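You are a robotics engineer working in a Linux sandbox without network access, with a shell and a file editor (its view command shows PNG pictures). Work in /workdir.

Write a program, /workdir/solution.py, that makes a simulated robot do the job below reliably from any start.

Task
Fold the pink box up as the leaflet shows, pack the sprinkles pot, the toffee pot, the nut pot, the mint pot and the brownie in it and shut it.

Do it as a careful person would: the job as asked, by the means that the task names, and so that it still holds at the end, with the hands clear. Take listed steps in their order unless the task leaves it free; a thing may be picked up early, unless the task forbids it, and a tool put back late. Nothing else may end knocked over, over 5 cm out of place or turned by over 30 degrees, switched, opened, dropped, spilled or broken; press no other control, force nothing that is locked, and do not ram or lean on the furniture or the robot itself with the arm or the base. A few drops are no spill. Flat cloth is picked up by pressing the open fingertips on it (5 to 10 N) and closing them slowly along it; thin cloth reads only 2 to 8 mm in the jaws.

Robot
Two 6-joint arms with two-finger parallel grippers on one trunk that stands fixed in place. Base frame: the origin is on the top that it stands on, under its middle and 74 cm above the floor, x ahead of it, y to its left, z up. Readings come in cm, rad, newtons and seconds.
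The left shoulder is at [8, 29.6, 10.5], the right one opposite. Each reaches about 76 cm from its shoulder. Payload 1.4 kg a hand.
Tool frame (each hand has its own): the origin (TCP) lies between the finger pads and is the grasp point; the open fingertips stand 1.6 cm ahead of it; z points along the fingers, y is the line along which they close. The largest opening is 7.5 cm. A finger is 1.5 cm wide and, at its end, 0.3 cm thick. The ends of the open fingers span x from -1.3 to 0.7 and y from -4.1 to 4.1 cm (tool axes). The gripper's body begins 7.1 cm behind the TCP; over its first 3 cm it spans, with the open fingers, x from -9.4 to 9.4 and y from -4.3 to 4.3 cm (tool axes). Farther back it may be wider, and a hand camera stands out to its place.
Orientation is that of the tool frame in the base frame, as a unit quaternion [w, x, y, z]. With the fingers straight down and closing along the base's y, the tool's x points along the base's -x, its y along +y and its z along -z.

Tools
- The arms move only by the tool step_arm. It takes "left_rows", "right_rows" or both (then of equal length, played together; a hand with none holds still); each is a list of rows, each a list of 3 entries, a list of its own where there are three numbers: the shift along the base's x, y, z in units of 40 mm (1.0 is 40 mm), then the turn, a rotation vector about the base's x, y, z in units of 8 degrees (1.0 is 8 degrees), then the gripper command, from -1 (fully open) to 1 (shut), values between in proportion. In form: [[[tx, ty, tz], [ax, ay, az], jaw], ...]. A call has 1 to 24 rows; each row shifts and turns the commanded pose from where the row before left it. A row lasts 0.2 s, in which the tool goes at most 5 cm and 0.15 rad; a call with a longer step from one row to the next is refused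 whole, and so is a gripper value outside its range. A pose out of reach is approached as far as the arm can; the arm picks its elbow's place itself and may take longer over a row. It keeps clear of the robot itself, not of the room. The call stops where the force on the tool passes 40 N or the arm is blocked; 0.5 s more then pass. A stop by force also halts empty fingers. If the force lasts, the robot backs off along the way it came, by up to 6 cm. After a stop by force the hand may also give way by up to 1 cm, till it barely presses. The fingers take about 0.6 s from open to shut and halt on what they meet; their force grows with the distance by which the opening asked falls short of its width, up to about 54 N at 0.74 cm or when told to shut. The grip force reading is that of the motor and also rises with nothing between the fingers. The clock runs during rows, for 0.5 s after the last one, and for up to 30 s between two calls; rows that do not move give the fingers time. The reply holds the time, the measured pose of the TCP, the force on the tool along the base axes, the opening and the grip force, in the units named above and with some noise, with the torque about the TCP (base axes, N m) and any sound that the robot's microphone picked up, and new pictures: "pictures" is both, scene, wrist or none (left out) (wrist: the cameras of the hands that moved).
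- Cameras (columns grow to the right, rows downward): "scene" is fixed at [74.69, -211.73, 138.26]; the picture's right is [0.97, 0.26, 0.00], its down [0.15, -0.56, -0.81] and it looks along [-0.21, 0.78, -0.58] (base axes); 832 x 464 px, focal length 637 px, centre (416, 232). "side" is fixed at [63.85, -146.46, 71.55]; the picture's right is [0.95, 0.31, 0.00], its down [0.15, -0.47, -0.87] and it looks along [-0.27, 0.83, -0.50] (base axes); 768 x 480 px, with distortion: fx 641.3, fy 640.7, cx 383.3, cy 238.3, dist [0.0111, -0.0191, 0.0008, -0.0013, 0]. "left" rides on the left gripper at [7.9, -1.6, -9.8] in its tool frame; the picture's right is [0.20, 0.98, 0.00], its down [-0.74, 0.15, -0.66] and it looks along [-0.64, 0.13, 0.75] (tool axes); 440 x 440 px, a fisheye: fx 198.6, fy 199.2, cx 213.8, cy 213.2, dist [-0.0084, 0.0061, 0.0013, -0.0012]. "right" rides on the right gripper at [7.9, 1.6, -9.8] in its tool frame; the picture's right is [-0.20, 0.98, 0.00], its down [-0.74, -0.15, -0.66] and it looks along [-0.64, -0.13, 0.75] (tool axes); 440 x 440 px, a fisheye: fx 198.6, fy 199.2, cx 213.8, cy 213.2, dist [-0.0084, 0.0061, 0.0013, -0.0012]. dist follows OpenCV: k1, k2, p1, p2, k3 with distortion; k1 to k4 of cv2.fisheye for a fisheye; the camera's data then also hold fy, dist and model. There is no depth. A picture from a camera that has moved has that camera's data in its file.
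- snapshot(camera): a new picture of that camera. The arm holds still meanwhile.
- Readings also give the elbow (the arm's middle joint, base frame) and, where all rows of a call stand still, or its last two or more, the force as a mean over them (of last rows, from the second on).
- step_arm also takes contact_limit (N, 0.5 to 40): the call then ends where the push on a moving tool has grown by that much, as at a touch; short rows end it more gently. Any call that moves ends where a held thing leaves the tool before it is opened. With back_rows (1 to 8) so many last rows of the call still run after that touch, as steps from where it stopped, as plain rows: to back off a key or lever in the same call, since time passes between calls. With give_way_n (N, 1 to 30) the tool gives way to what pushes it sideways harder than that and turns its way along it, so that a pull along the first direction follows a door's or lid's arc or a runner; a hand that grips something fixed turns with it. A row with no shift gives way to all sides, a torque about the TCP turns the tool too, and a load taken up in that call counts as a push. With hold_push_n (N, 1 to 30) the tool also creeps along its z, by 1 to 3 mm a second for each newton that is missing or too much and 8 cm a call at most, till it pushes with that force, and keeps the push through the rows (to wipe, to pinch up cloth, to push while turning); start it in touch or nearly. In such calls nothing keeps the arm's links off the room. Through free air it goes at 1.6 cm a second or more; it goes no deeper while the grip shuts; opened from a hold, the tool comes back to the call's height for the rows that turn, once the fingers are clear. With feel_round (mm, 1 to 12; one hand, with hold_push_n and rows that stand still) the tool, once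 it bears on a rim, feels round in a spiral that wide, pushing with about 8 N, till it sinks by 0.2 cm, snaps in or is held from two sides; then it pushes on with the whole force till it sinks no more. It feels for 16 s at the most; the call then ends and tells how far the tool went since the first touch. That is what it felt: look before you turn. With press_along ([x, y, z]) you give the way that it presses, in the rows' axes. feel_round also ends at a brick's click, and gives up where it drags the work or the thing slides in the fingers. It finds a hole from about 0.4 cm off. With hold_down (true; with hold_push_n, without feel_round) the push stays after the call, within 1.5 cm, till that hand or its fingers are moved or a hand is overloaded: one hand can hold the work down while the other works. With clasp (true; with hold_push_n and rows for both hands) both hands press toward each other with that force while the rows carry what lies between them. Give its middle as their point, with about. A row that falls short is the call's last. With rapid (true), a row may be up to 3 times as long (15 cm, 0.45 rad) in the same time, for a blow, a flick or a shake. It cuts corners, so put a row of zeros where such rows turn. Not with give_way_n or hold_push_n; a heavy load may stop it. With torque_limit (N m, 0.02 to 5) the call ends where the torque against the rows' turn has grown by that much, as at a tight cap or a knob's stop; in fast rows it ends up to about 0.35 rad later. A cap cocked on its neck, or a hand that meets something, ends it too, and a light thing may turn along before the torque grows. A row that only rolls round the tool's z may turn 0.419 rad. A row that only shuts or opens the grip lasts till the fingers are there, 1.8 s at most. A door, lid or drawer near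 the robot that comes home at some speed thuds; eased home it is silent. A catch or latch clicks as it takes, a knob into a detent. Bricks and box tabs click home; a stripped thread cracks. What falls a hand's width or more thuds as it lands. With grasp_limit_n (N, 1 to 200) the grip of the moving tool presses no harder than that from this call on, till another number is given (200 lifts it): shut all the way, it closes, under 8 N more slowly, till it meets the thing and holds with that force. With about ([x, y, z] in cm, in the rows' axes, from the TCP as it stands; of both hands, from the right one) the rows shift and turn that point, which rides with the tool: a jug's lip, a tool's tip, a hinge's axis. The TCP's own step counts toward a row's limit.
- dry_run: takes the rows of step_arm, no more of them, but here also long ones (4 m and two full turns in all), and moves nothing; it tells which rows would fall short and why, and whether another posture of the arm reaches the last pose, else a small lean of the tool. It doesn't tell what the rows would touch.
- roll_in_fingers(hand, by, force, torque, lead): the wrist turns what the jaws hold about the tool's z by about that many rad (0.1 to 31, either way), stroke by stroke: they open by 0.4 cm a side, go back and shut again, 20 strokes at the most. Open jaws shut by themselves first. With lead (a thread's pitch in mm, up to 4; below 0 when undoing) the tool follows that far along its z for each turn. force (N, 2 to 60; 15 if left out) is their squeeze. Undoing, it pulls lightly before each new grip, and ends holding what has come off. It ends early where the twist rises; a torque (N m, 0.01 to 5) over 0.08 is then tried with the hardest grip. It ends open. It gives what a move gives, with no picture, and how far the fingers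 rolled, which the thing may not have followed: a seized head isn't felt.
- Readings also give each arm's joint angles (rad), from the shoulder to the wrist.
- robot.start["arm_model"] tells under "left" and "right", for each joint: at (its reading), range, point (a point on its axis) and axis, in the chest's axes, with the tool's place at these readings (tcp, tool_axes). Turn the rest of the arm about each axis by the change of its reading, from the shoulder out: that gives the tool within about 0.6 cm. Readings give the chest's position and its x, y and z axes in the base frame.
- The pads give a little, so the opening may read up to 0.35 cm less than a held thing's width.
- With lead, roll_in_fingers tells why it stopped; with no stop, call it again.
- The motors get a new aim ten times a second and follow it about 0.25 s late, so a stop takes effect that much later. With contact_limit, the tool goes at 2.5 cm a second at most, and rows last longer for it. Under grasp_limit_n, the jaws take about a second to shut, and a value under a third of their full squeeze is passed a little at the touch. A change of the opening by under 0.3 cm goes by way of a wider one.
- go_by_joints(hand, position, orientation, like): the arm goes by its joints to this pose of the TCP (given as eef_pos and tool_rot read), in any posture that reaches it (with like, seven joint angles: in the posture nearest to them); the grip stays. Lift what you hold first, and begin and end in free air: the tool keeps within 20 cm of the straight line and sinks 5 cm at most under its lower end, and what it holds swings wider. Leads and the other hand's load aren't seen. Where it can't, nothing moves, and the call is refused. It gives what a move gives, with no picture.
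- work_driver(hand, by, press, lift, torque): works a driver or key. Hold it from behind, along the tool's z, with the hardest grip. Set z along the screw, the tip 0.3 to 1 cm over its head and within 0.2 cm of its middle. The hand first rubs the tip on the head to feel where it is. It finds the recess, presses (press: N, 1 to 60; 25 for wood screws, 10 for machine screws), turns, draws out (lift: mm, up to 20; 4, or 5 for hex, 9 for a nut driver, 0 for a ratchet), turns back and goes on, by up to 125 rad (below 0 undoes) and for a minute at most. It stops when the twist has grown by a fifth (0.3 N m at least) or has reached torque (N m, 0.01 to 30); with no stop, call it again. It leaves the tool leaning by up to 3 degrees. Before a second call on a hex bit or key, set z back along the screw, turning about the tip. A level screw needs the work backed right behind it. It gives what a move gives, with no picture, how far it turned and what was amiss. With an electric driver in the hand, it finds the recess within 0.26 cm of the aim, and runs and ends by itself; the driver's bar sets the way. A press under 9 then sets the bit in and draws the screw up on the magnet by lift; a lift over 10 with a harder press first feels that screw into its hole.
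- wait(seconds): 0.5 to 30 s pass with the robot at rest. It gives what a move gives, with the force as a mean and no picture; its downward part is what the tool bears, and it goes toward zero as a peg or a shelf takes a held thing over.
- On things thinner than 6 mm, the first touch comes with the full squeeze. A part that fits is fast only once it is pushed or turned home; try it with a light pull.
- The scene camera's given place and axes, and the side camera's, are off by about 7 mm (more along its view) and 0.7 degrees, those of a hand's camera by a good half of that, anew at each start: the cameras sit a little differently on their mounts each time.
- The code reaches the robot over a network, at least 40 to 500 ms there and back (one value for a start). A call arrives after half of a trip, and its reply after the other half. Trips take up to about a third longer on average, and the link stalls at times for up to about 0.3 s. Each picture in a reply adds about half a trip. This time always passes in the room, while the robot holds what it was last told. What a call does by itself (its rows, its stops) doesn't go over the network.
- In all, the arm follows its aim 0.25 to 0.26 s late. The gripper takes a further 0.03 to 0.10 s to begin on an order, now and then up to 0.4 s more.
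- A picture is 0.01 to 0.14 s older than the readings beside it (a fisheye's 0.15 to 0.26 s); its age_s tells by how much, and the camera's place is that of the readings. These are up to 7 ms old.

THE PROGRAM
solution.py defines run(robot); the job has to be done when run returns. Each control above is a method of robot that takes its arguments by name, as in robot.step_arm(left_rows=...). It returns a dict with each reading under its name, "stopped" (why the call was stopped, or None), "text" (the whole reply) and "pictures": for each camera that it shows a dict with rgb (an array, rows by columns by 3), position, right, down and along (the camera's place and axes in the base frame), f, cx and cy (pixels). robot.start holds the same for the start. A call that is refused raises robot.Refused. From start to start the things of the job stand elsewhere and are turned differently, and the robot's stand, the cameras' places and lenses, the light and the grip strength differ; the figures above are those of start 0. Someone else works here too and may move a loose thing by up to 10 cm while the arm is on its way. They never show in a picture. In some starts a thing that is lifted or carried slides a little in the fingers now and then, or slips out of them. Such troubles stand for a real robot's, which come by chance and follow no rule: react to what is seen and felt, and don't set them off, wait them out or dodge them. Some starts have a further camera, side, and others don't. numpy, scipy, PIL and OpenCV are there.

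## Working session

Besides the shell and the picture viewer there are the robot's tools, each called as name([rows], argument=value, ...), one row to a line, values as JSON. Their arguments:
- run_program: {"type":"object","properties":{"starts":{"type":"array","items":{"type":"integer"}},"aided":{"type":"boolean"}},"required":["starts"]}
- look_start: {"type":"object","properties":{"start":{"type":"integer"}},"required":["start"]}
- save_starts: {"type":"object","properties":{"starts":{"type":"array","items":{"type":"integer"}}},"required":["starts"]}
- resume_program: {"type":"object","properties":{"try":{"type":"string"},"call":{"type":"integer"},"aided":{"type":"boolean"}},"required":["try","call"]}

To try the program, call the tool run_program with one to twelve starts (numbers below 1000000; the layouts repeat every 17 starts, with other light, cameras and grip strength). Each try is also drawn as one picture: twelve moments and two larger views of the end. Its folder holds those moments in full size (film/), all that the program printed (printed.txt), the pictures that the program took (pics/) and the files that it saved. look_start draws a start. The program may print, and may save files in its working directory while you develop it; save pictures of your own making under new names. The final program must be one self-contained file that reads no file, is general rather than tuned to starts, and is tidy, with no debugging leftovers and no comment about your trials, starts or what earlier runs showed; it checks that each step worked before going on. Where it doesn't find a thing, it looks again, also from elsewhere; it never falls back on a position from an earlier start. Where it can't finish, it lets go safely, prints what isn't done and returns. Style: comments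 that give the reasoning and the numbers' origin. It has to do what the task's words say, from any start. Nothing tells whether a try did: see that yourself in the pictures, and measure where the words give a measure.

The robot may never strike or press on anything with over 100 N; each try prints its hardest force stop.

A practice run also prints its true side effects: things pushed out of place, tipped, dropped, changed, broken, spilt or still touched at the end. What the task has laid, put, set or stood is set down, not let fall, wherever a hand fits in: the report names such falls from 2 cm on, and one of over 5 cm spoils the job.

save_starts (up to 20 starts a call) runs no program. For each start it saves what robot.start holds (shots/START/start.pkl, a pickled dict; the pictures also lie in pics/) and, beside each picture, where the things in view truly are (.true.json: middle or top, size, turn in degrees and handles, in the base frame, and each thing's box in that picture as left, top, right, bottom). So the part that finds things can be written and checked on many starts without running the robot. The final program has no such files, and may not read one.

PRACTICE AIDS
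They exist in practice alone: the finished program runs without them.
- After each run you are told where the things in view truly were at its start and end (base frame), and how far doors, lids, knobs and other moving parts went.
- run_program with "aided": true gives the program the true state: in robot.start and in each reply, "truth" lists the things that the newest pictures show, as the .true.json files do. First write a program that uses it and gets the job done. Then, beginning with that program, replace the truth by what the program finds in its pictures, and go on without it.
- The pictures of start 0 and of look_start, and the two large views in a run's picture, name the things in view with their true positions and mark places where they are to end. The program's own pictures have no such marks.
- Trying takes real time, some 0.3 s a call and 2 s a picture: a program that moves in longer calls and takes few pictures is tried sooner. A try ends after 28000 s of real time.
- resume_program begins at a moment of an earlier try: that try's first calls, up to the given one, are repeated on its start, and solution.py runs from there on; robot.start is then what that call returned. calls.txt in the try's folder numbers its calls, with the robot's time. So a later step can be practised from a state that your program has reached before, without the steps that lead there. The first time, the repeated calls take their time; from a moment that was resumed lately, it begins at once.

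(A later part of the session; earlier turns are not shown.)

run_program(starts=[138,139,141,142,144,147,148,150,152,145], aided=true)

```text
start 138: the program ran to its end; ended at 1367 s after 724 calls; force stops 0; side effects: none; picture: runs/085_start138/film.png
truly, at the start (base frame, cm): pink box middle [30.5, -24.3, 0.2], turned 56.0 degrees; sprinkles pot middle [34.8, -53.0, 1.4], turned -60.0 degrees; pink box inside top [30.4, -24.2, 0.3], turned 56.0 degrees; toffee pot middle [22.9, 6.5, 1.4], turned 92.0 degrees; nut pot middle [63.5, -57.9, 1.4], turned -28.0 degrees; mint pot middle [49.3, -52.5, 1.4], turned 53.0 degrees; brownie middle [54.3, -47.4, 1.2], turned 122.0 degrees; black shaft seal middle [28.3, 15.6, 0.7], turned -43.0 degrees; pink box left side middle [24.2, -33.5, 0.2], turned to 0.0 degrees (shut 90.0, open 0.0); pink box left front ear middle [33.9, -40.2, 0.2], turned to -0.0 degrees (shut 90.0, open 0.0); pink box left back ear middle [14.6, -26.9, 0.2], turned to 0.0 degrees (shut 90.0, open 0.0); pink box front wall middle [40.2, -30.9, 0.2], turned to -0.0 degrees (shut 90.0, open 0.0); pink box right lid wing middle [17.1, -2.7, 0.2], turned to 0.0 degrees (shut 90.0, open 0.0); pink box wall top middle [42.6, -32.6, 0.2], turned to -0.0 degrees (shut 90.0, open 0.0); pink box inner wall middle [44.9, -34.2, 0.2], turned to 0.0 degrees (shut 90.0, open 0.0); pink box left lid wing middle [5.6, -19.5, 0.2], turned to 0.0 degrees (shut 90.0, open 0.0)
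truly, at the end (base frame, cm): pink box middle [33.2, -37.0, 0.2], turned 32.0 degrees; sprinkles pot middle [34.6, -30.7, 1.7], turned 97.0 degrees; pink box inside top [33.1, -36.9, 0.3], turned 32.0 degrees; toffee pot middle [27.2, -35.3, 1.7], turned 11.0 degrees; nut pot middle [38.7, -38.1, 1.7], turned 14.0 degrees; mint pot middle [32.0, -42.0, 1.7], turned -34.0 degrees; brownie middle [33.0, -36.8, 1.5], turned 77.0 degrees; pink box lid middle [32.8, -36.4, 5.3], turned to 92.0 degrees (shut 90.0, open 0.0); pink box wall top middle [37.9, -44.5, 5.3], turned to 77.4 degrees (shut 90.0, open 0.0); pink box right lid wing middle [39.8, -32.4, 3.3], turned to 94.1 degrees (shut 90.0, open 0.0); pink box left lid wing middle [26.4, -40.9, 3.3], turned to 101.0 degrees (shut 90.0, open 0.0); pink box lid flap middle [37.5, -43.8, 3.2], turned to 87.7 degrees (shut 90.0, open 0.0); pink box inner wall middle [37.7, -44.2, 2.9], turned to 101.6 degrees (shut 90.0, open 0.0); pink box right side middle [40.5, -32.3, 2.7], turned to 89.4 degrees (shut 90.0, open 0.0); pink box left side middle [25.9, -41.6, 2.7], turned to 90.1 degrees (shut 90.0, open 0.0); pink box back wall middle [28.2, -29.2, 2.7], turned to 87.7 degrees (shut 90.0, open 0.0)
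truly, parts that move: pink box left side turns from 90 (shut) to 0 (open) degrees: 0 at the start, -0.1 to 138.5 on the way, 90.1 at the end; pink box left front ear turns from 90 (shut) to 0 (open) degrees: -0 at the start, -10 to 172 on the way, 89.6 at the end; pink box left back ear turns from 90 (shut) to 0 (open) degrees: 0 at the start, -9.1 to 172 on the way, 91 at the end; pink box front wall turns from 90 (shut) to 0 (open) degrees: -0 at the start, -0 to 90.8 on the way, 89.6 at the end; pink box right lid wing turns from 90 (shut) to 0 (open) degrees: 0 at the start, 0 to 168.8 on the way, 94.1 at the end; pink box wall top turns from 90 (shut) to 0 (open) degrees: -0 at the start, -0 to 86.5 on the way, 77.4 at the end; pink box inner wall turns from 90 (shut) to 0 (open) degrees: 0 at the start, 0 to 108 on the way, 101.6 at the end; pink box left lid wing turns from 90 (shut) to 0 (open) degrees: 0 at the start, 0 to 171.8 on the way, 101 at the end
Done: the box is folded, packed and shut.

start 139: the program ran to its end; ended at 1299 s after 674 calls; force stops 0; side effects: none; picture: runs/085_start139/film.png
truly, at the start (base frame, cm): pink box middle [28.0, -39.6, 0.2], turned 65.0 degrees; sprinkles pot middle [63.9, -45.2, 1.4], turned -133.0 degrees; pink box inside top [27.8, -39.6, 0.3], turned 65.0 degrees; toffee pot middle [25.9, -4.9, 1.4], turned -165.0 degrees; nut pot middle [50.9, -29.2, 1.4], turned 129.0 degrees; mint pot middle [53.1, -51.7, 1.4], turned 152.0 degrees; brownie middle [54.9, -60.0, 1.2], turned -46.0 degrees; pink box left side middle [23.2, -49.8, 0.2], turned to 0.0 degrees (shut 90.0, open 0.0); pink box left back ear middle [12.6, -44.8, 0.2], turned to 0.0 degrees (shut 90.0, open 0.0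); black shaft seal middle [28.3, 15.6, 0.7], turned -43.0 degrees; pink box left front ear middle [33.8, -54.8, 0.2], turned to -0.0 degrees (shut 90.0, open 0.0); pink box back wall middle [17.4, -34.6, 0.2], turned to -0.0 degrees (shut 90.0, open 0.0); pink box left lid wing middle [2.6, -39.0, 0.2], turned to 0.0 degrees (shut 90.0, open 0.0); pink box front wall middle [38.6, -44.6, 0.2], turned to -0.0 degrees (shut 90.0, open 0.0); pink box lid middle [7.2, -29.9, 0.2], turned to 0.0 degrees (shut 90.0, open 0.0); pink box wall top middle [41.2, -45.9, 0.2], turned to -0.0 degrees (shut 90.0, open 0.0)
truly, at the end (base frame, cm): pink box middle [31.7, -38.2, 0.2], turned 31.0 degrees; sprinkles pot middle [37.2, -39.3, 1.7], turned -126.0 degrees; pink box inside top [31.6, -38.1, 0.3], turned 31.0 degrees; toffee pot middle [26.2, -36.5, 1.7], turned 6.0 degrees; nut pot middle [33.4, -32.8, 1.7], turned -161.0 degrees; mint pot middle [30.7, -43.6, 1.7], turned 48.0 degrees; brownie middle [31.7, -37.7, 1.5], turned -14.0 degrees; pink box lid middle [31.4, -37.7, 4.9], turned to 93.1 degrees (shut 90.0, open 0.0); pink box wall top middle [36.3, -45.8, 5.3], turned to 77.8 degrees (shut 90.0, open 0.0); pink box left lid wing middle [24.6, -42.1, 2.9], turned to 93.5 degrees (shut 90.0, open 0.0); pink box right lid wing middle [38.5, -33.8, 2.9], turned to 94.8 degrees (shut 90.0, open 0.0); pink box back wall middle [27.0, -30.4, 2.7], turned to 89.1 degrees (shut 90.0, open 0.0); pink box left side middle [24.3, -42.7, 2.7], turned to 89.6 degrees (shut 90.0, open 0.0); pink box right side middle [39.2, -33.8, 2.7], turned to 89.5 degrees (shut 90.0, open 0.0); pink box inner wall middle [36.1, -45.5, 2.9], turned to 101.2 degrees (shut 90.0, open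 0.0); pink box lid flap middle [35.9, -45.2, 2.5], turned to 87.0 degrees (shut 90.0, open 0.0)
truly, parts that move: pink box left side turns from 90 (shut) to 0 (open) degrees: 0 at the start, -0.1 to 137.2 on the way, 89.6 at the end; pink box left back ear turns from 90 (shut) to 0 (open) degrees: 0 at the start, -5.6 to 172 on the way, 91 at the end; pink box left front ear turns from 90 (shut) to 0 (open) degrees: -0 at the start, -6 to 172 on the way, 89.6 at the end; pink box back wall turns from 90 (shut) to 0 (open) degrees: -0 at the start, -9.7 to 90.6 on the way, 89.1 at the end; pink box left lid wing turns from 90 (shut) to 0 (open) degrees: 0 at the start, 0 to 168.9 on the way, 93.5 at the end; pink box front wall turns from 90 (shut) to 0 (open) degrees: -0 at the start, -0 to 90.7 on the way, 89.6 at the end; pink box lid turns from 90 (shut) to 0 (open) degrees: 0 at the start, -3.9 to 93.1 on the way, 93.1 at the end; pink box wall top turns from 90 (shut) to 0 (open) degrees: -0 at the start, -0 to 93.7 on the way, 77.8 at the end
Done: the box is folded, packed and shut.

start 141: the simulator could not run this start; take another

start 142: the program ran to its end; ended at 1518 s after 742 calls; force stops 0; side effects: none; picture: runs/085_start142/film.png
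truly, at the start (base frame, cm): pink box middle [26.8, -35.0, 0.2], turned 29.0 degrees; sprinkles pot middle [69.1, -41.8, 1.4], turned 131.0 degrees; pink box inside top [26.7, -34.9, 0.3], turned 29.0 degrees; toffee pot middle [23.9, 0.9, 1.4], turned 123.0 degrees; nut pot middle [61.3, -36.6, 1.4], turned -108.0 degrees; mint pot middle [58.0, -59.2, 1.4], turned 119.0 degrees; brownie middle [47.4, -53.4, 1.2], turned 48.0 degrees; pink box left front ear middle [22.8, -50.7, 0.2], turned to -0.0 degrees (shut 90.0, open 0.0); pink box left side middle [17.0, -40.5, 0.2], turned to 0.0 degrees (shut 90.0, open 0.0); black shaft seal middle [28.3, 15.6, 0.7], turned -43.0 degrees; pink box front wall middle [32.5, -45.2, 0.2], turned to -0.0 degrees (shut 90.0, open 0.0); pink box wall top middle [34.0, -47.7, 0.2], turned to -0.0 degrees (shut 90.0, open 0.0); pink box inner wall middle [35.4, -50.2, 0.2], turned to 0.0 degrees (shut 90.0, open 0.0); pink box left back ear middle [11.3, -30.3, 0.2], turned to 0.0 degrees (shut 90.0, open 0.0); pink box back wall middle [21.0, -24.8, 0.2], turned to -0.0 degrees (shut 90.0, open 0.0); pink box right front ear middle [42.3, -39.8, 0.2], turned to -0.0 degrees (shut 90.0, open 0.0)
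truly, at the end (base frame, cm): pink box middle [31.7, -34.7, 0.2], turned 29.0 degrees; sprinkles pot middle [37.7, -36.7, 1.7], turned 126.0 degrees; pink box inside top [31.6, -34.6, 0.3], turned 29.0 degrees; toffee pot middle [26.7, -35.8, 1.7], turned 46.0 degrees; nut pot middle [34.5, -30.9, 1.7], turned -59.0 degrees; mint pot middle [30.4, -40.4, 1.7], turned 49.0 degrees; brownie middle [31.9, -35.4, 1.5], turned 75.0 degrees; pink box lid middle [31.3, -34.1, 5.7], turned to 89.9 degrees (shut 90.0, open 0.0); pink box wall top middle [36.0, -42.5, 5.3], turned to 79.4 degrees (shut 90.0, open 0.0); pink box lid flap middle [35.6, -41.8, 4.0], turned to 89.2 degrees (shut 90.0, open 0.0); pink box inner wall middle [35.8, -42.2, 2.9], turned to 99.6 degrees (shut 90.0, open 0.0); pink box right lid wing middle [38.4, -30.6, 3.7], turned to 98.5 degrees (shut 90.0, open 0.0); pink box front wall middle [36.1, -42.8, 2.7], turned to 89.5 degrees (shut 90.0, open 0.0); pink box left lid wing middle [24.4, -38.4, 3.7], turned to 92.1 degrees (shut 90.0, open 0.0); pink box right side middle [39.2, -30.5, 2.7], turned to 90.0 degrees (shut 90.0, open 0.0); pink box right front ear middle [41.0, -39.7, 2.7], turned to 89.6 degrees (shut 90.0, open 0.0)
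truly, parts that move: pink box left front ear turns from 90 (shut) to 0 (open) degrees: -0 at the start, -8.2 to 172 on the way, 89.6 at the end; pink box left side turns from 90 (shut) to 0 (open) degrees: 0 at the start, -0.1 to 137.6 on the way, 90.4 at the end; pink box front wall turns from 90 (shut) to 0 (open) degrees: -0 at the start, -0 to 90.7 on the way, 89.5 at the end; pink box wall top turns from 90 (shut) to 0 (open) degrees: -0 at the start, -0 to 93.8 on the way, 79.4 at the end; pink box inner wall turns from 90 (shut) to 0 (open) degrees: 0 at the start, 0 to 109.3 on the way, 99.6 at the end; pink box left back ear turns from 90 (shut) to 0 (open) degrees: 0 at the start, -7.1 to 172 on the way, 90.2 at the end; pink box back wall turns from 90 (shut) to 0 (open) degrees: -0 at the start, -2.5 to 90.5 on the way, 89.9 at the end; pink box right front ear turns from 90 (shut) to 0 (open) degrees: -0 at the start, -10.6 to 172 on the way, 89.6 at the end
Done: the box is folded, packed and shut.

start 144: the program ran to its end; ended at 1566 s after 673 calls; force stops 0; side effects: none; picture: runs/085_start144/film.png
truly, at the start (base frame, cm): pink box middle [24.2, -37.0, 0.2], turned 58.0 degrees; sprinkles pot middle [55.9, -40.4, 1.4], turned 70.0 degrees; pink box inside top [24.1, -36.9, 0.3], turned 58.0 degrees; toffee pot middle [26.2, -2.6, 1.4], turned 29.0 degrees; nut pot middle [48.3, -53.3, 1.4], turned -91.0 degrees; mint pot middle [58.1, -55.6, 1.4], turned -99.0 degrees; brownie middle [43.2, -24.4, 1.2], turned 114.0 degrees; pink box left side middle [18.2, -46.5, 0.2], turned to 0.0 degrees (shut 90.0, open 0.0); pink box left front ear middle [28.2, -52.8, 0.2], turned to -0.0 degrees (shut 90.0, open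 0.0); black shaft seal middle [28.3, 15.6, 0.7], turned -43.0 degrees; pink box left back ear middle [8.3, -40.3, 0.2], turned to 0.0 degrees (shut 90.0, open 0.0); pink box front wall middle [34.1, -43.3, 0.2], turned to -0.0 degrees (shut 90.0, open 0.0); pink box wall top middle [36.6, -44.8, 0.2], turned to -0.0 degrees (shut 90.0, open 0.0); pink box back wall middle [14.3, -30.8, 0.2], turned to -0.0 degrees (shut 90.0, open 0.0); pink box inner wall middle [39.0, -46.3, 0.2], turned to -0.0 degrees (shut 90.0, open 0.0); pink box left lid wing middle [-0.9, -33.3, 0.2], turned to 0.0 degrees (shut 90.0, open 0.0)
truly, at the end (base frame, cm): pink box middle [32.3, -37.0, 0.2], turned 32.0 degrees; sprinkles pot middle [38.1, -38.4, 1.7], turned 107.0 degrees; pink box inside top [32.2, -36.9, 0.3], turned 32.0 degrees; toffee pot middle [26.6, -35.3, 1.7], turned -47.0 degrees; nut pot middle [33.9, -31.2, 1.7], turned 15.0 degrees; mint pot middle [30.7, -42.0, 1.7], turned -150.0 degrees; brownie middle [32.0, -36.6, 1.5], turned 77.0 degrees; pink box lid middle [31.9, -36.5, 5.0], turned to 93.4 degrees (shut 90.0, open 0.0); pink box wall top middle [36.9, -44.6, 5.3], turned to 77.7 degrees (shut 90.0, open 0.0); pink box right lid wing middle [38.8, -32.6, 3.1], turned to 97.6 degrees (shut 90.0, open 0.0); pink box left lid wing middle [25.4, -40.8, 3.1], turned to 100.3 degrees (shut 90.0, open 0.0); pink box right side middle [39.6, -32.5, 2.7], turned to 91.4 degrees (shut 90.0, open 0.0); pink box back wall middle [27.4, -29.2, 2.7], turned to 87.9 degrees (shut 90.0, open 0.0); pink box lid flap middle [36.5, -43.9, 2.7], turned to 86.4 degrees (shut 90.0, open 0.0); pink box inner wall middle [36.7, -44.3, 2.9], turned to 101.3 degrees (shut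 90.0, open 0.0); pink box left side middle [24.9, -41.6, 2.7], turned to 89.6 degrees (shut 90.0, open 0.0)
truly, parts that move: pink box left side turns from 90 (shut) to 0 (open) degrees: 0 at the start, 0 to 137.3 on the way, 89.6 at the end; pink box left front ear turns from 90 (shut) to 0 (open) degrees: -0 at the start, -7.7 to 172 on the way, 89.6 at the end; pink box left back ear turns from 90 (shut) to 0 (open) degrees: 0 at the start, -6.9 to 172 on the way, 92.6 at the end; pink box front wall turns from 90 (shut) to 0 (open) degrees: -0 at the start, -0 to 90.7 on the way, 89.6 at the end; pink box wall top turns from 90 (shut) to 0 (open) degrees: -0 at the start, -0 to 86.2 on the way, 77.7 at the end; pink box back wall turns from 90 (shut) to 0 (open) degrees: -0 at the start, -8.9 to 90.5 on the way, 87.9 at the end; pink box inner wall turns from 90 (shut) to 0 (open) degrees: -0 at the start, -0 to 108.9 on the way, 101.3 at the end; pink box left lid wing turns from 90 (shut) to 0 (open) degrees: 0 at the start, 0 to 170.4 on the way, 100.3 at the end
Done: the box is folded, packed and shut.

start 147: the program ran to its end; ended at 157 s after 81 calls; force stops 0; side effects: none; picture: runs/085_start147/film.png
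truly, at the start (base frame, cm): pink box middle [25.6, -36.6, 0.2], turned 42.0 degrees; sprinkles pot middle [46.2, -58.3, 1.4], turned -21.0 degrees; pink box inside top [25.5, -36.4, 0.3], turned 42.0 degrees; toffee pot middle [23.2, -4.7, 1.4], turned -68.0 degrees; nut pot middle [49.8, -38.4, 1.4], turned -44.0 degrees; mint pot middle [58.8, -67.3, 1.4], turned 92.0 degrees; brownie middle [62.3, -38.6, 1.2], turned 147.0 degrees; pink box left front ear middle [25.1, -52.8, 0.2], turned to -0.0 degrees (shut 90.0, open 0.0); pink box left side middle [17.2, -44.1, 0.2], turned to 0.0 degrees (shut 90.0, open 0.0); black shaft seal middle [28.3, 15.6, 0.7], turned -43.0 degrees; pink box left back ear middle [9.5, -35.4, 0.2], turned to 0.0 degrees (shut 90.0, open 0.0); pink box front wall middle [33.4, -45.3, 0.2], turned to -0.0 degrees (shut 90.0, open 0.0); pink box wall top middle [35.4, -47.5, 0.2], turned to -0.0 degrees (shut 90.0, open 0.0); pink box inner wall middle [37.3, -49.6, 0.2], turned to 0.0 degrees (shut 90.0, open 0.0); pink box back wall middle [17.8, -27.8, 0.2], turned to -0.0 degrees (shut 90.0, open 0.0); pink box left lid wing middle [2.5, -26.1, 0.2], turned to 0.0 degrees (shut 90.0, open 0.0)
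truly, at the end (base frame, cm): pink box middle [25.6, -36.6, 0.2], turned 42.0 degrees; sprinkles pot middle [58.8, -51.6, 1.4], turned 12.0 degrees; pink box inside top [25.5, -36.4, 0.3], turned 42.0 degrees; toffee pot middle [18.3, 7.5, 1.4], turned -52.0 degrees; nut pot middle [59.3, -44.7, 1.4], turned -38.0 degrees; mint pot middle [58.8, -67.3, 1.4], turned 92.0 degrees; brownie middle [62.3, -38.6, 1.2], turned 147.0 degrees; black shaft seal middle [28.3, 15.6, 0.7], turned -43.0 degrees; pink box inner wall middle [37.3, -49.6, 0.2], turned to 0.0 degrees (shut 90.0, open 0.0); pink box right front ear middle [41.8, -37.8, 0.2], turned to -0.0 degrees (shut 90.0, open 0.0); pink box wall top middle [35.4, -47.5, 0.2], turned to -0.0 degrees (shut 90.0, open 0.0); pink box front wall middle [33.4, -45.3, 0.2], turned to -0.0 degrees (shut 90.0, open 0.0); churn crank middle [69.3, -25.5, 2.2], turned -122.0 degrees; box leaflet middle [48.3, -2.5, 13.3], turned -47.0 degrees; napkin carton middle [84.1, -33.2, 5.5], turned -39.0 degrees; pink box left front ear middle [25.1, -52.8, 0.2], turned to -0.0 degrees (shut 90.0, open 0.0)
truly, parts that move: pink box left front ear turns from 90 (shut) to 0 (open) degrees: -0 at the start, -0 to -0 on the way, -0 at the end; pink box left side turns from 90 (shut) to 0 (open) degrees: 0 at the start, 0 to 0 on the way, 0 at the end; pink box left back ear turns from 90 (shut) to 0 (open) degrees: 0 at the start, 0 to 0 on the way, 0 at the end; pink box front wall turns from 90 (shut) to 0 (open) degrees: -0 at the start, -0 to -0 on the way, -0 at the end; pink box wall top turns from 90 (shut) to 0 (open) degrees: -0 at the start, -0 to -0 on the way, -0 at the end; pink box inner wall turns from 90 (shut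) to 0 (open) degrees: 0 at the start, 0 to 0 on the way, 0 at the end; pink box back wall turns from 90 (shut) to 0 (open) degrees: -0 at the start, -0 to -0 on the way, -0 at the end; pink box left lid wing turns from 90 (shut) to 0 (open) degrees: 0 at the start, 0 to 0 on the way, 0 at the end
Giving up, since there is no room to set the things aside. Not done: making room for the box, folding the side walls, folding the ears in, rolling the front wall over, folding the back wall, the flap and the wings, packing the pots and the brownie, shutting the lid.

start 148: the program ran to its end; ended at 166 s after 88 calls; force stops 0; side effects: none; picture: runs/085_start148/film.png
truly, at the start (base frame, cm): pink box middle [30.0, -38.1, 0.2], turned 73.0 degrees; sprinkles pot middle [46.1, -47.8, 1.7], turned 45.0 degrees; pink box inside top [29.8, -38.1, 0.3], turned 73.0 degrees; toffee pot middle [17.3, 2.8, 1.4], turned 23.0 degrees; nut pot middle [62.6, -33.1, 1.4], turned 45.0 degrees; mint pot middle [60.1, -40.7, 1.4], turned 120.0 degrees; brownie middle [47.4, -22.8, 1.2], turned 31.0 degrees; pink box left back ear middle [15.5, -45.3, 0.2], turned to 0.0 degrees (shut 90.0, open 0.0); pink box left side middle [26.6, -48.8, 0.2], turned to 0.0 degrees (shut 90.0, open 0.0); black shaft seal middle [28.3, 15.6, 0.7], turned -43.0 degrees; pink box left lid wing middle [4.7, -41.0, 0.2], turned to 0.0 degrees (shut 90.0, open 0.0); pink box back wall middle [18.8, -34.6, 0.2], turned to -0.0 degrees (shut 90.0, open 0.0); pink box left front ear middle [37.9, -52.3, 0.2], turned to 0.0 degrees (shut 90.0, open 0.0); pink box lid middle [8.1, -31.3, 0.2], turned to -0.0 degrees (shut 90.0, open 0.0); pink box front wall middle [41.2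, -41.6, 0.2], turned to -0.0 degrees (shut 90.0, open 0.0); pink box wall top middle [43.9, -42.4, 0.2], turned to -0.0 degrees (shut 90.0, open 0.0)
truly, at the end (base frame, cm): pink box middle [30.0, -38.1, 0.2], turned 73.0 degrees; sprinkles pot middle [60.6, -51.0, 1.4], turned 48.0 degrees; pink box inside top [29.8, -38.1, 0.3], turned 73.0 degrees; toffee pot middle [21.2, 5.8, 1.4], turned 29.0 degrees; nut pot middle [62.6, -33.1, 1.4], turned 45.0 degrees; mint pot middle [60.1, -40.7, 1.4], turned 120.0 degrees; brownie middle [53.7, -28.0, 1.2], turned 19.0 degrees; black shaft seal middle [28.3, 15.6, 0.7], turned -43.0 degrees; pink box inner wall middle [46.6, -43.3, 0.2], turned to -0.0 degrees (shut 90.0, open 0.0); pink box wall top middle [43.9, -42.4, 0.2], turned to -0.0 degrees (shut 90.0, open 0.0); pink box front wall middle [41.2, -41.6, 0.2], turned to 0.0 degrees (shut 90.0, open 0.0); pink box left front ear middle [37.9, -52.3, 0.2], turned to 0.0 degrees (shut 90.0, open 0.0); pink box right front ear middle [44.5, -30.9, 0.2], turned to -0.0 degrees (shut 90.0, open 0.0); churn crank middle [69.3, -25.5, 2.2], turned -122.0 degrees; napkin carton middle [84.1, -33.2, 5.5], turned -39.0 degrees; box leaflet middle [50.4, -3.9, 13.3], turned -44.0 degrees
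truly, parts that move: pink box left back ear turns from 90 (shut) to 0 (open) degrees: 0 at the start, 0 to 0 on the way, 0 at the end; pink box left side turns from 90 (shut) to 0 (open) degrees: 0 at the start, 0 to 0 on the way, 0 at the end; pink box left lid wing turns from 90 (shut) to 0 (open) degrees: 0 at the start, 0 to 0 on the way, 0 at the end; pink box back wall turns from 90 (shut) to 0 (open) degrees: -0 at the start, -0 to -0 on the way, -0 at the end; pink box left front ear turns from 90 (shut) to 0 (open) degrees: 0 at the start, 0 to 0 on the way, 0 at the end; pink box lid turns from 90 (shut) to 0 (open) degrees: -0 at the start, -0 to -0 on the way, -0 at the end; pink box front wall turns from 90 (shut) to 0 (open) degrees: -0 at the start, -0 to -0 on the way, 0 at the end; pink box wall top turns from 90 (shut) to 0 (open) degrees: -0 at the start, -0 to -0 on the way, -0 at the end
Giving up, since there is no room to set the things aside. Not done: making room for the box, folding the side walls, folding the ears in, rolling the front wall over, folding the back wall, the flap and the wings, packing the pots and the brownie, shutting the lid.

start 150: the program ran to its end; ended at 1380 s after 726 calls; force stops 0; side effects: none; picture: runs/085_start150/film.png
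truly, at the start (base frame, cm): pink box middle [25.5, -36.9, 0.2], turned 43.0 degrees; sprinkles pot middle [61.8, -51.4, 1.4], turned 30.0 degrees; pink box inside top [25.4, -36.8, 0.3], turned 43.0 degrees; toffee pot middle [16.4, 4.0, 1.4], turned 137.0 degrees; nut pot middle [53.0, -45.7, 1.4], turned 173.0 degrees; mint pot middle [53.4, -63.7, 1.4], turned 171.0 degrees; brownie middle [65.1, -35.9, 1.2], turned 168.0 degrees; pink box left side middle [17.3, -44.6, 0.2], turned to 0.0 degrees (shut 90.0, open 0.0); pink box left front ear middle [25.4, -53.1, 0.2], turned to -0.0 degrees (shut 90.0, open 0.0); black shaft seal middle [28.3, 15.6, 0.7], turned -43.0 degrees; pink box left back ear middle [9.3, -36.1, 0.2], turned to 0.0 degrees (shut 90.0, open 0.0); pink box front wall middle [33.5, -45.4, 0.2], turned to -0.0 degrees (shut 90.0, open 0.0); pink box wall top middle [35.5, -47.5, 0.2], turned to -0.0 degrees (shut 90.0, open 0.0); pink box inner wall middle [37.5, -49.6, 0.2], turned to 0.0 degrees (shut 90.0, open 0.0); pink box back wall middle [17.4, -28.4, 0.2], turned to -0.0 degrees (shut 90.0, open 0.0); pink box left lid wing middle [2.1, -27.0, 0.2], turned to 0.0 degrees (shut 90.0, open 0.0)
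truly, at the end (base frame, cm): pink box middle [32.2, -38.1, 0.2], turned 32.0 degrees; sprinkles pot middle [37.9, -39.0, 1.7], turned 46.0 degrees; pink box inside top [32.1, -37.9, 0.3], turned 32.0 degrees; toffee pot middle [26.6, -36.2, 1.7], turned -1.0 degrees; nut pot middle [31.1, -43.4, 1.7], turned 94.0 degrees; mint pot middle [33.8, -32.7, 1.7], turned -62.0 degrees; brownie middle [31.8, -37.8, 1.5], turned 167.0 degrees; pink box lid middle [31.8, -37.5, 5.1], turned to 93.2 degrees (shut 90.0, open 0.0); pink box wall top middle [36.9, -45.6, 5.3], turned to 78.9 degrees (shut 90.0, open 0.0); pink box left lid wing middle [25.4, -41.9, 3.2], turned to 100.4 degrees (shut 90.0, open 0.0); pink box right lid wing middle [38.9, -33.4, 3.1], turned to 92.2 degrees (shut 90.0, open 0.0); pink box back wall middle [27.3, -30.2, 2.7], turned to 87.7 degrees (shut 90.0, open 0.0); pink box lid flap middle [36.5, -44.9, 2.9], turned to 86.6 degrees (shut 90.0, open 0.0); pink box left side middle [24.9, -42.7, 2.7], turned to 90.7 degrees (shut 90.0, open 0.0); pink box right side middle [39.6, -33.5, 2.7], turned to 89.5 degrees (shut 90.0, open 0.0); pink box inner wall middle [36.7, -45.3, 2.9], turned to 100.1 degrees (shut 90.0, open 0.0)
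truly, parts that move: pink box left side turns from 90 (shut) to 0 (open) degrees: 0 at the start, 0 to 137.9 on the way, 90.7 at the end; pink box left front ear turns from 90 (shut) to 0 (open) degrees: -0 at the start, -9.3 to 172 on the way, 89.6 at the end; pink box left back ear turns from 90 (shut) to 0 (open) degrees: 0 at the start, -8.2 to 172 on the way, 89.9 at the end; pink box front wall turns from 90 (shut) to 0 (open) degrees: -0 at the start, -0 to 90.5 on the way, 89.6 at the end; pink box wall top turns from 90 (shut) to 0 (open) degrees: -0 at the start, -0 to 96.2 on the way, 78.9 at the end; pink box inner wall turns from 90 (shut) to 0 (open) degrees: 0 at the start, 0 to 107.8 on the way, 100.1 at the end; pink box back wall turns from 90 (shut) to 0 (open) degrees: -0 at the start, -16.2 to 90.5 on the way, 87.7 at the end; pink box left lid wing turns from 90 (shut) to 0 (open) degrees: 0 at the start, 0 to 171.3 on the way, 100.4 at the end
Done: the box is folded, packed and shut.

start 152: the program ran to its end; ended at 1432 s after 758 calls; force stops 0; side effects: none; picture: runs/085_start152/film.png
truly, at the start (base frame, cm): pink box middle [26.8, -27.5, 0.2], turned 53.0 degrees; sprinkles pot middle [41.5, -20.9, 1.6], turned -27.0 degrees; pink box inside top [26.7, -27.4, 0.3], turned 53.0 degrees; toffee pot middle [33.0, -11.2, 1.4], turned 139.0 degrees; nut pot middle [58.0, -31.1, 1.4], turned 42.0 degrees; mint pot middle [49.5, -51.3, 1.4], turned -127.0 degrees; brownie middle [55.1, -38.4, 1.2], turned 124.0 degrees; black shaft seal middle [28.3, 15.6, 0.7], turned -43.0 degrees; pink box left front ear middle [29.4, -43.5, 0.2], turned to 0.0 degrees (shut 90.0, open 0.0); pink box left side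 middle [20.0, -36.5, 0.2], turned to -0.0 degrees (shut 90.0, open 0.0); pink box left back ear middle [10.7, -29.4, 0.2], turned to 0.0 degrees (shut 90.0, open 0.0); pink box front wall middle [36.1, -34.6, 0.2], turned to 0.0 degrees (shut 90.0, open 0.0); pink box wall top middle [38.4, -36.4, 0.2], turned to 0.0 degrees (shut 90.0, open 0.0); pink box inner wall middle [40.7, -38.1, 0.2], turned to 0.0 degrees (shut 90.0, open 0.0); box leaflet middle [46.8, -2.1, 13.3], turned -48.0 degrees; pink box back wall middle [17.5, -20.4, 0.2], turned to -0.0 degrees (shut 90.0, open 0.0)
truly, at the end (base frame, cm): pink box middle [34.2, -36.7, 0.2], turned 32.0 degrees; sprinkles pot middle [36.0, -30.7, 1.7], turned 26.0 degrees; pink box inside top [34.1, -36.5, 0.3], turned 32.0 degrees; toffee pot middle [28.3, -34.9, 1.7], turned 39.0 degrees; nut pot middle [39.1, -38.0, 1.7], turned 65.0 degrees; mint pot middle [32.7, -42.1, 1.7], turned 173.0 degrees; brownie middle [34.0, -36.4, 1.5], turned 77.0 degrees; pink box lid middle [33.9, -36.1, 5.1], turned to 93.5 degrees (shut 90.0, open 0.0); pink box wall top middle [39.0, -44.1, 5.3], turned to 79.1 degrees (shut 90.0, open 0.0); pink box left lid wing middle [27.2, -40.6, 3.0], turned to 93.1 degrees (shut 90.0, open 0.0); pink box right lid wing middle [40.8, -32.0, 3.1], turned to 94.1 degrees (shut 90.0, open 0.0); pink box back wall middle [29.3, -28.8, 2.7], turned to 87.8 degrees (shut 90.0, open 0.0); pink box left side middle [26.9, -41.3, 2.7], turned to 89.5 degrees (shut 90.0, open 0.0); pink box lid flap middle [38.5, -43.4, 2.7], turned to 86.3 degrees (shut 90.0, open 0.0); pink box right side middle [41.6, -32.0, 2.7], turned to 89.5 degrees (shut 90.0, open 0.0); pink box inner wall middle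 [38.8, -43.8, 2.9], turned to 100.0 degrees (shut 90.0, open 0.0)
truly, parts that move: pink box left front ear turns from 90 (shut) to 0 (open) degrees: 0 at the start, -6 to 172 on the way, 89.6 at the end; pink box left side turns from 90 (shut) to 0 (open) degrees: -0 at the start, -0.1 to 137.4 on the way, 89.5 at the end; pink box left back ear turns from 90 (shut) to 0 (open) degrees: 0 at the start, -5.7 to 172 on the way, 91.5 at the end; pink box front wall turns from 90 (shut) to 0 (open) degrees: 0 at the start, 0 to 90.7 on the way, 89.6 at the end; pink box wall top turns from 90 (shut) to 0 (open) degrees: 0 at the start, 0 to 96.2 on the way, 79.1 at the end; pink box inner wall turns from 90 (shut) to 0 (open) degrees: 0 at the start, 0 to 109 on the way, 100 at the end; pink box back wall turns from 90 (shut) to 0 (open) degrees: -0 at the start, -2.4 to 90.5 on the way, 87.8 at the end; pink box right front ear turns from 90 (shut) to 0 (open) degrees: 0 at the start, -8 to 172 on the way, 89.6 at the end
Done: the box is folded, packed and shut.

start 145: the program ran to its end; ended at 1441 s after 708 calls; force stops 0; side effects: none; picture: runs/085_start145/film.png
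truly, at the start (base frame, cm): pink box middle [27.6, -28.6, 0.2], turned 55.0 degrees; sprinkles pot middle [55.1, -45.6, 1.4], turned -38.0 degrees; pink box inside top [27.5, -28.5, 0.3], turned 55.0 degrees; toffee pot middle [20.1, 0.4, 1.4], turned -152.0 degrees; nut pot middle [35.6, -57.5, 1.4], turned 55.0 degrees; mint pot middle [42.3, -67.2, 1.4], turned -33.0 degrees; brownie middle [63.3, -55.0, 1.2], turned 154.0 degrees; black shaft seal middle [28.3, 15.6, 0.7], turned -43.0 degrees; pink box left side middle [21.1, -37.8, 0.2], turned to 0.0 degrees (shut 90.0, open 0.0); pink box left front ear middle [30.8, -44.5, 0.2], turned to -0.0 degrees (shut 90.0, open 0.0); pink box left back ear middle [11.6, -31.0, 0.2], turned to 0.0 degrees (shut 90.0, open 0.0); pink box front wall middle [37.2, -35.3, 0.2], turned to -0.0 degrees (shut 90.0, open 0.0); pink box wall top middle [39.6, -37.0, 0.2], turned to -0.0 degrees (shut 90.0, open 0.0); pink box inner wall middle [41.9, -38.6, 0.2], turned to 0.0 degrees (shut 90.0, open 0.0); pink box back wall middle [18.0, -21.8, 0.2], turned to -0.0 degrees (shut 90.0, open 0.0); pink box left lid wing middle [2.7, -23.6, 0.2], turned to 0.0 degrees (shut 90.0, open 0.0)
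truly, at the end (base frame, cm): pink box middle [32.2, -36.9, 0.2], turned 33.0 degrees; sprinkles pot middle [31.3, -42.8, 1.7], turned -87.0 degrees; pink box inside top [32.2, -36.8, 0.3], turned 33.0 degrees; toffee pot middle [26.4, -35.4, 1.7], turned 79.0 degrees; nut pot middle [33.9, -30.6, 1.7], turned 27.0 degrees; mint pot middle [38.6, -38.0, 1.7], turned -32.0 degrees; brownie middle [31.6, -36.5, 1.5], turned 167.0 degrees; pink box lid middle [31.9, -36.3, 5.5], turned to 91.0 degrees (shut 90.0, open 0.0); pink box wall top middle [37.0, -44.4, 5.3], turned to 77.0 degrees (shut 90.0, open 0.0); pink box right lid wing middle [38.9, -32.3, 3.5], turned to 93.3 degrees (shut 90.0, open 0.0); pink box lid flap middle [36.6, -43.7, 3.6], turned to 88.5 degrees (shut 90.0, open 0.0); pink box left lid wing middle [25.3, -41.0, 3.5], turned to 95.1 degrees (shut 90.0, open 0.0); pink box right side middle [39.5, -32.3, 2.7], turned to 91.1 degrees (shut 90.0, open 0.0); pink box inner wall middle [36.8, -44.1, 2.9], turned to 102.0 degrees (shut 90.0, open 0.0); pink box back wall middle [27.2, -29.1, 2.7], turned to 87.5 degrees (shut 90.0, open 0.0); pink box left side middle [25.0, -41.6, 2.7], turned to 89.6 degrees (shut 90.0, open 0.0)
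truly, parts that move: pink box left side turns from 90 (shut) to 0 (open) degrees: 0 at the start, -0.1 to 137.1 on the way, 89.6 at the end; pink box left front ear turns from 90 (shut) to 0 (open) degrees: -0 at the start, -5.9 to 172 on the way, 89.6 at the end; pink box left back ear turns from 90 (shut) to 0 (open) degrees: 0 at the start, -5.4 to 172 on the way, 90.6 at the end; pink box front wall turns from 90 (shut) to 0 (open) degrees: -0 at the start, -0 to 90.7 on the way, 89.6 at the end; pink box wall top turns from 90 (shut) to 0 (open) degrees: -0 at the start, -0 to 90.2 on the way, 77 at the end; pink box inner wall turns from 90 (shut) to 0 (open) degrees: 0 at the start, 0 to 111.1 on the way, 102 at the end; pink box back wall turns from 90 (shut) to 0 (open) degrees: -0 at the start, -7.1 to 90.5 on the way, 87.5 at the end; pink box left lid wing turns from 90 (shut) to 0 (open) degrees: 0 at the start, 0 to 170.1 on the way, 95.1 at the end
Done: the box is folded, packed and shut.
```

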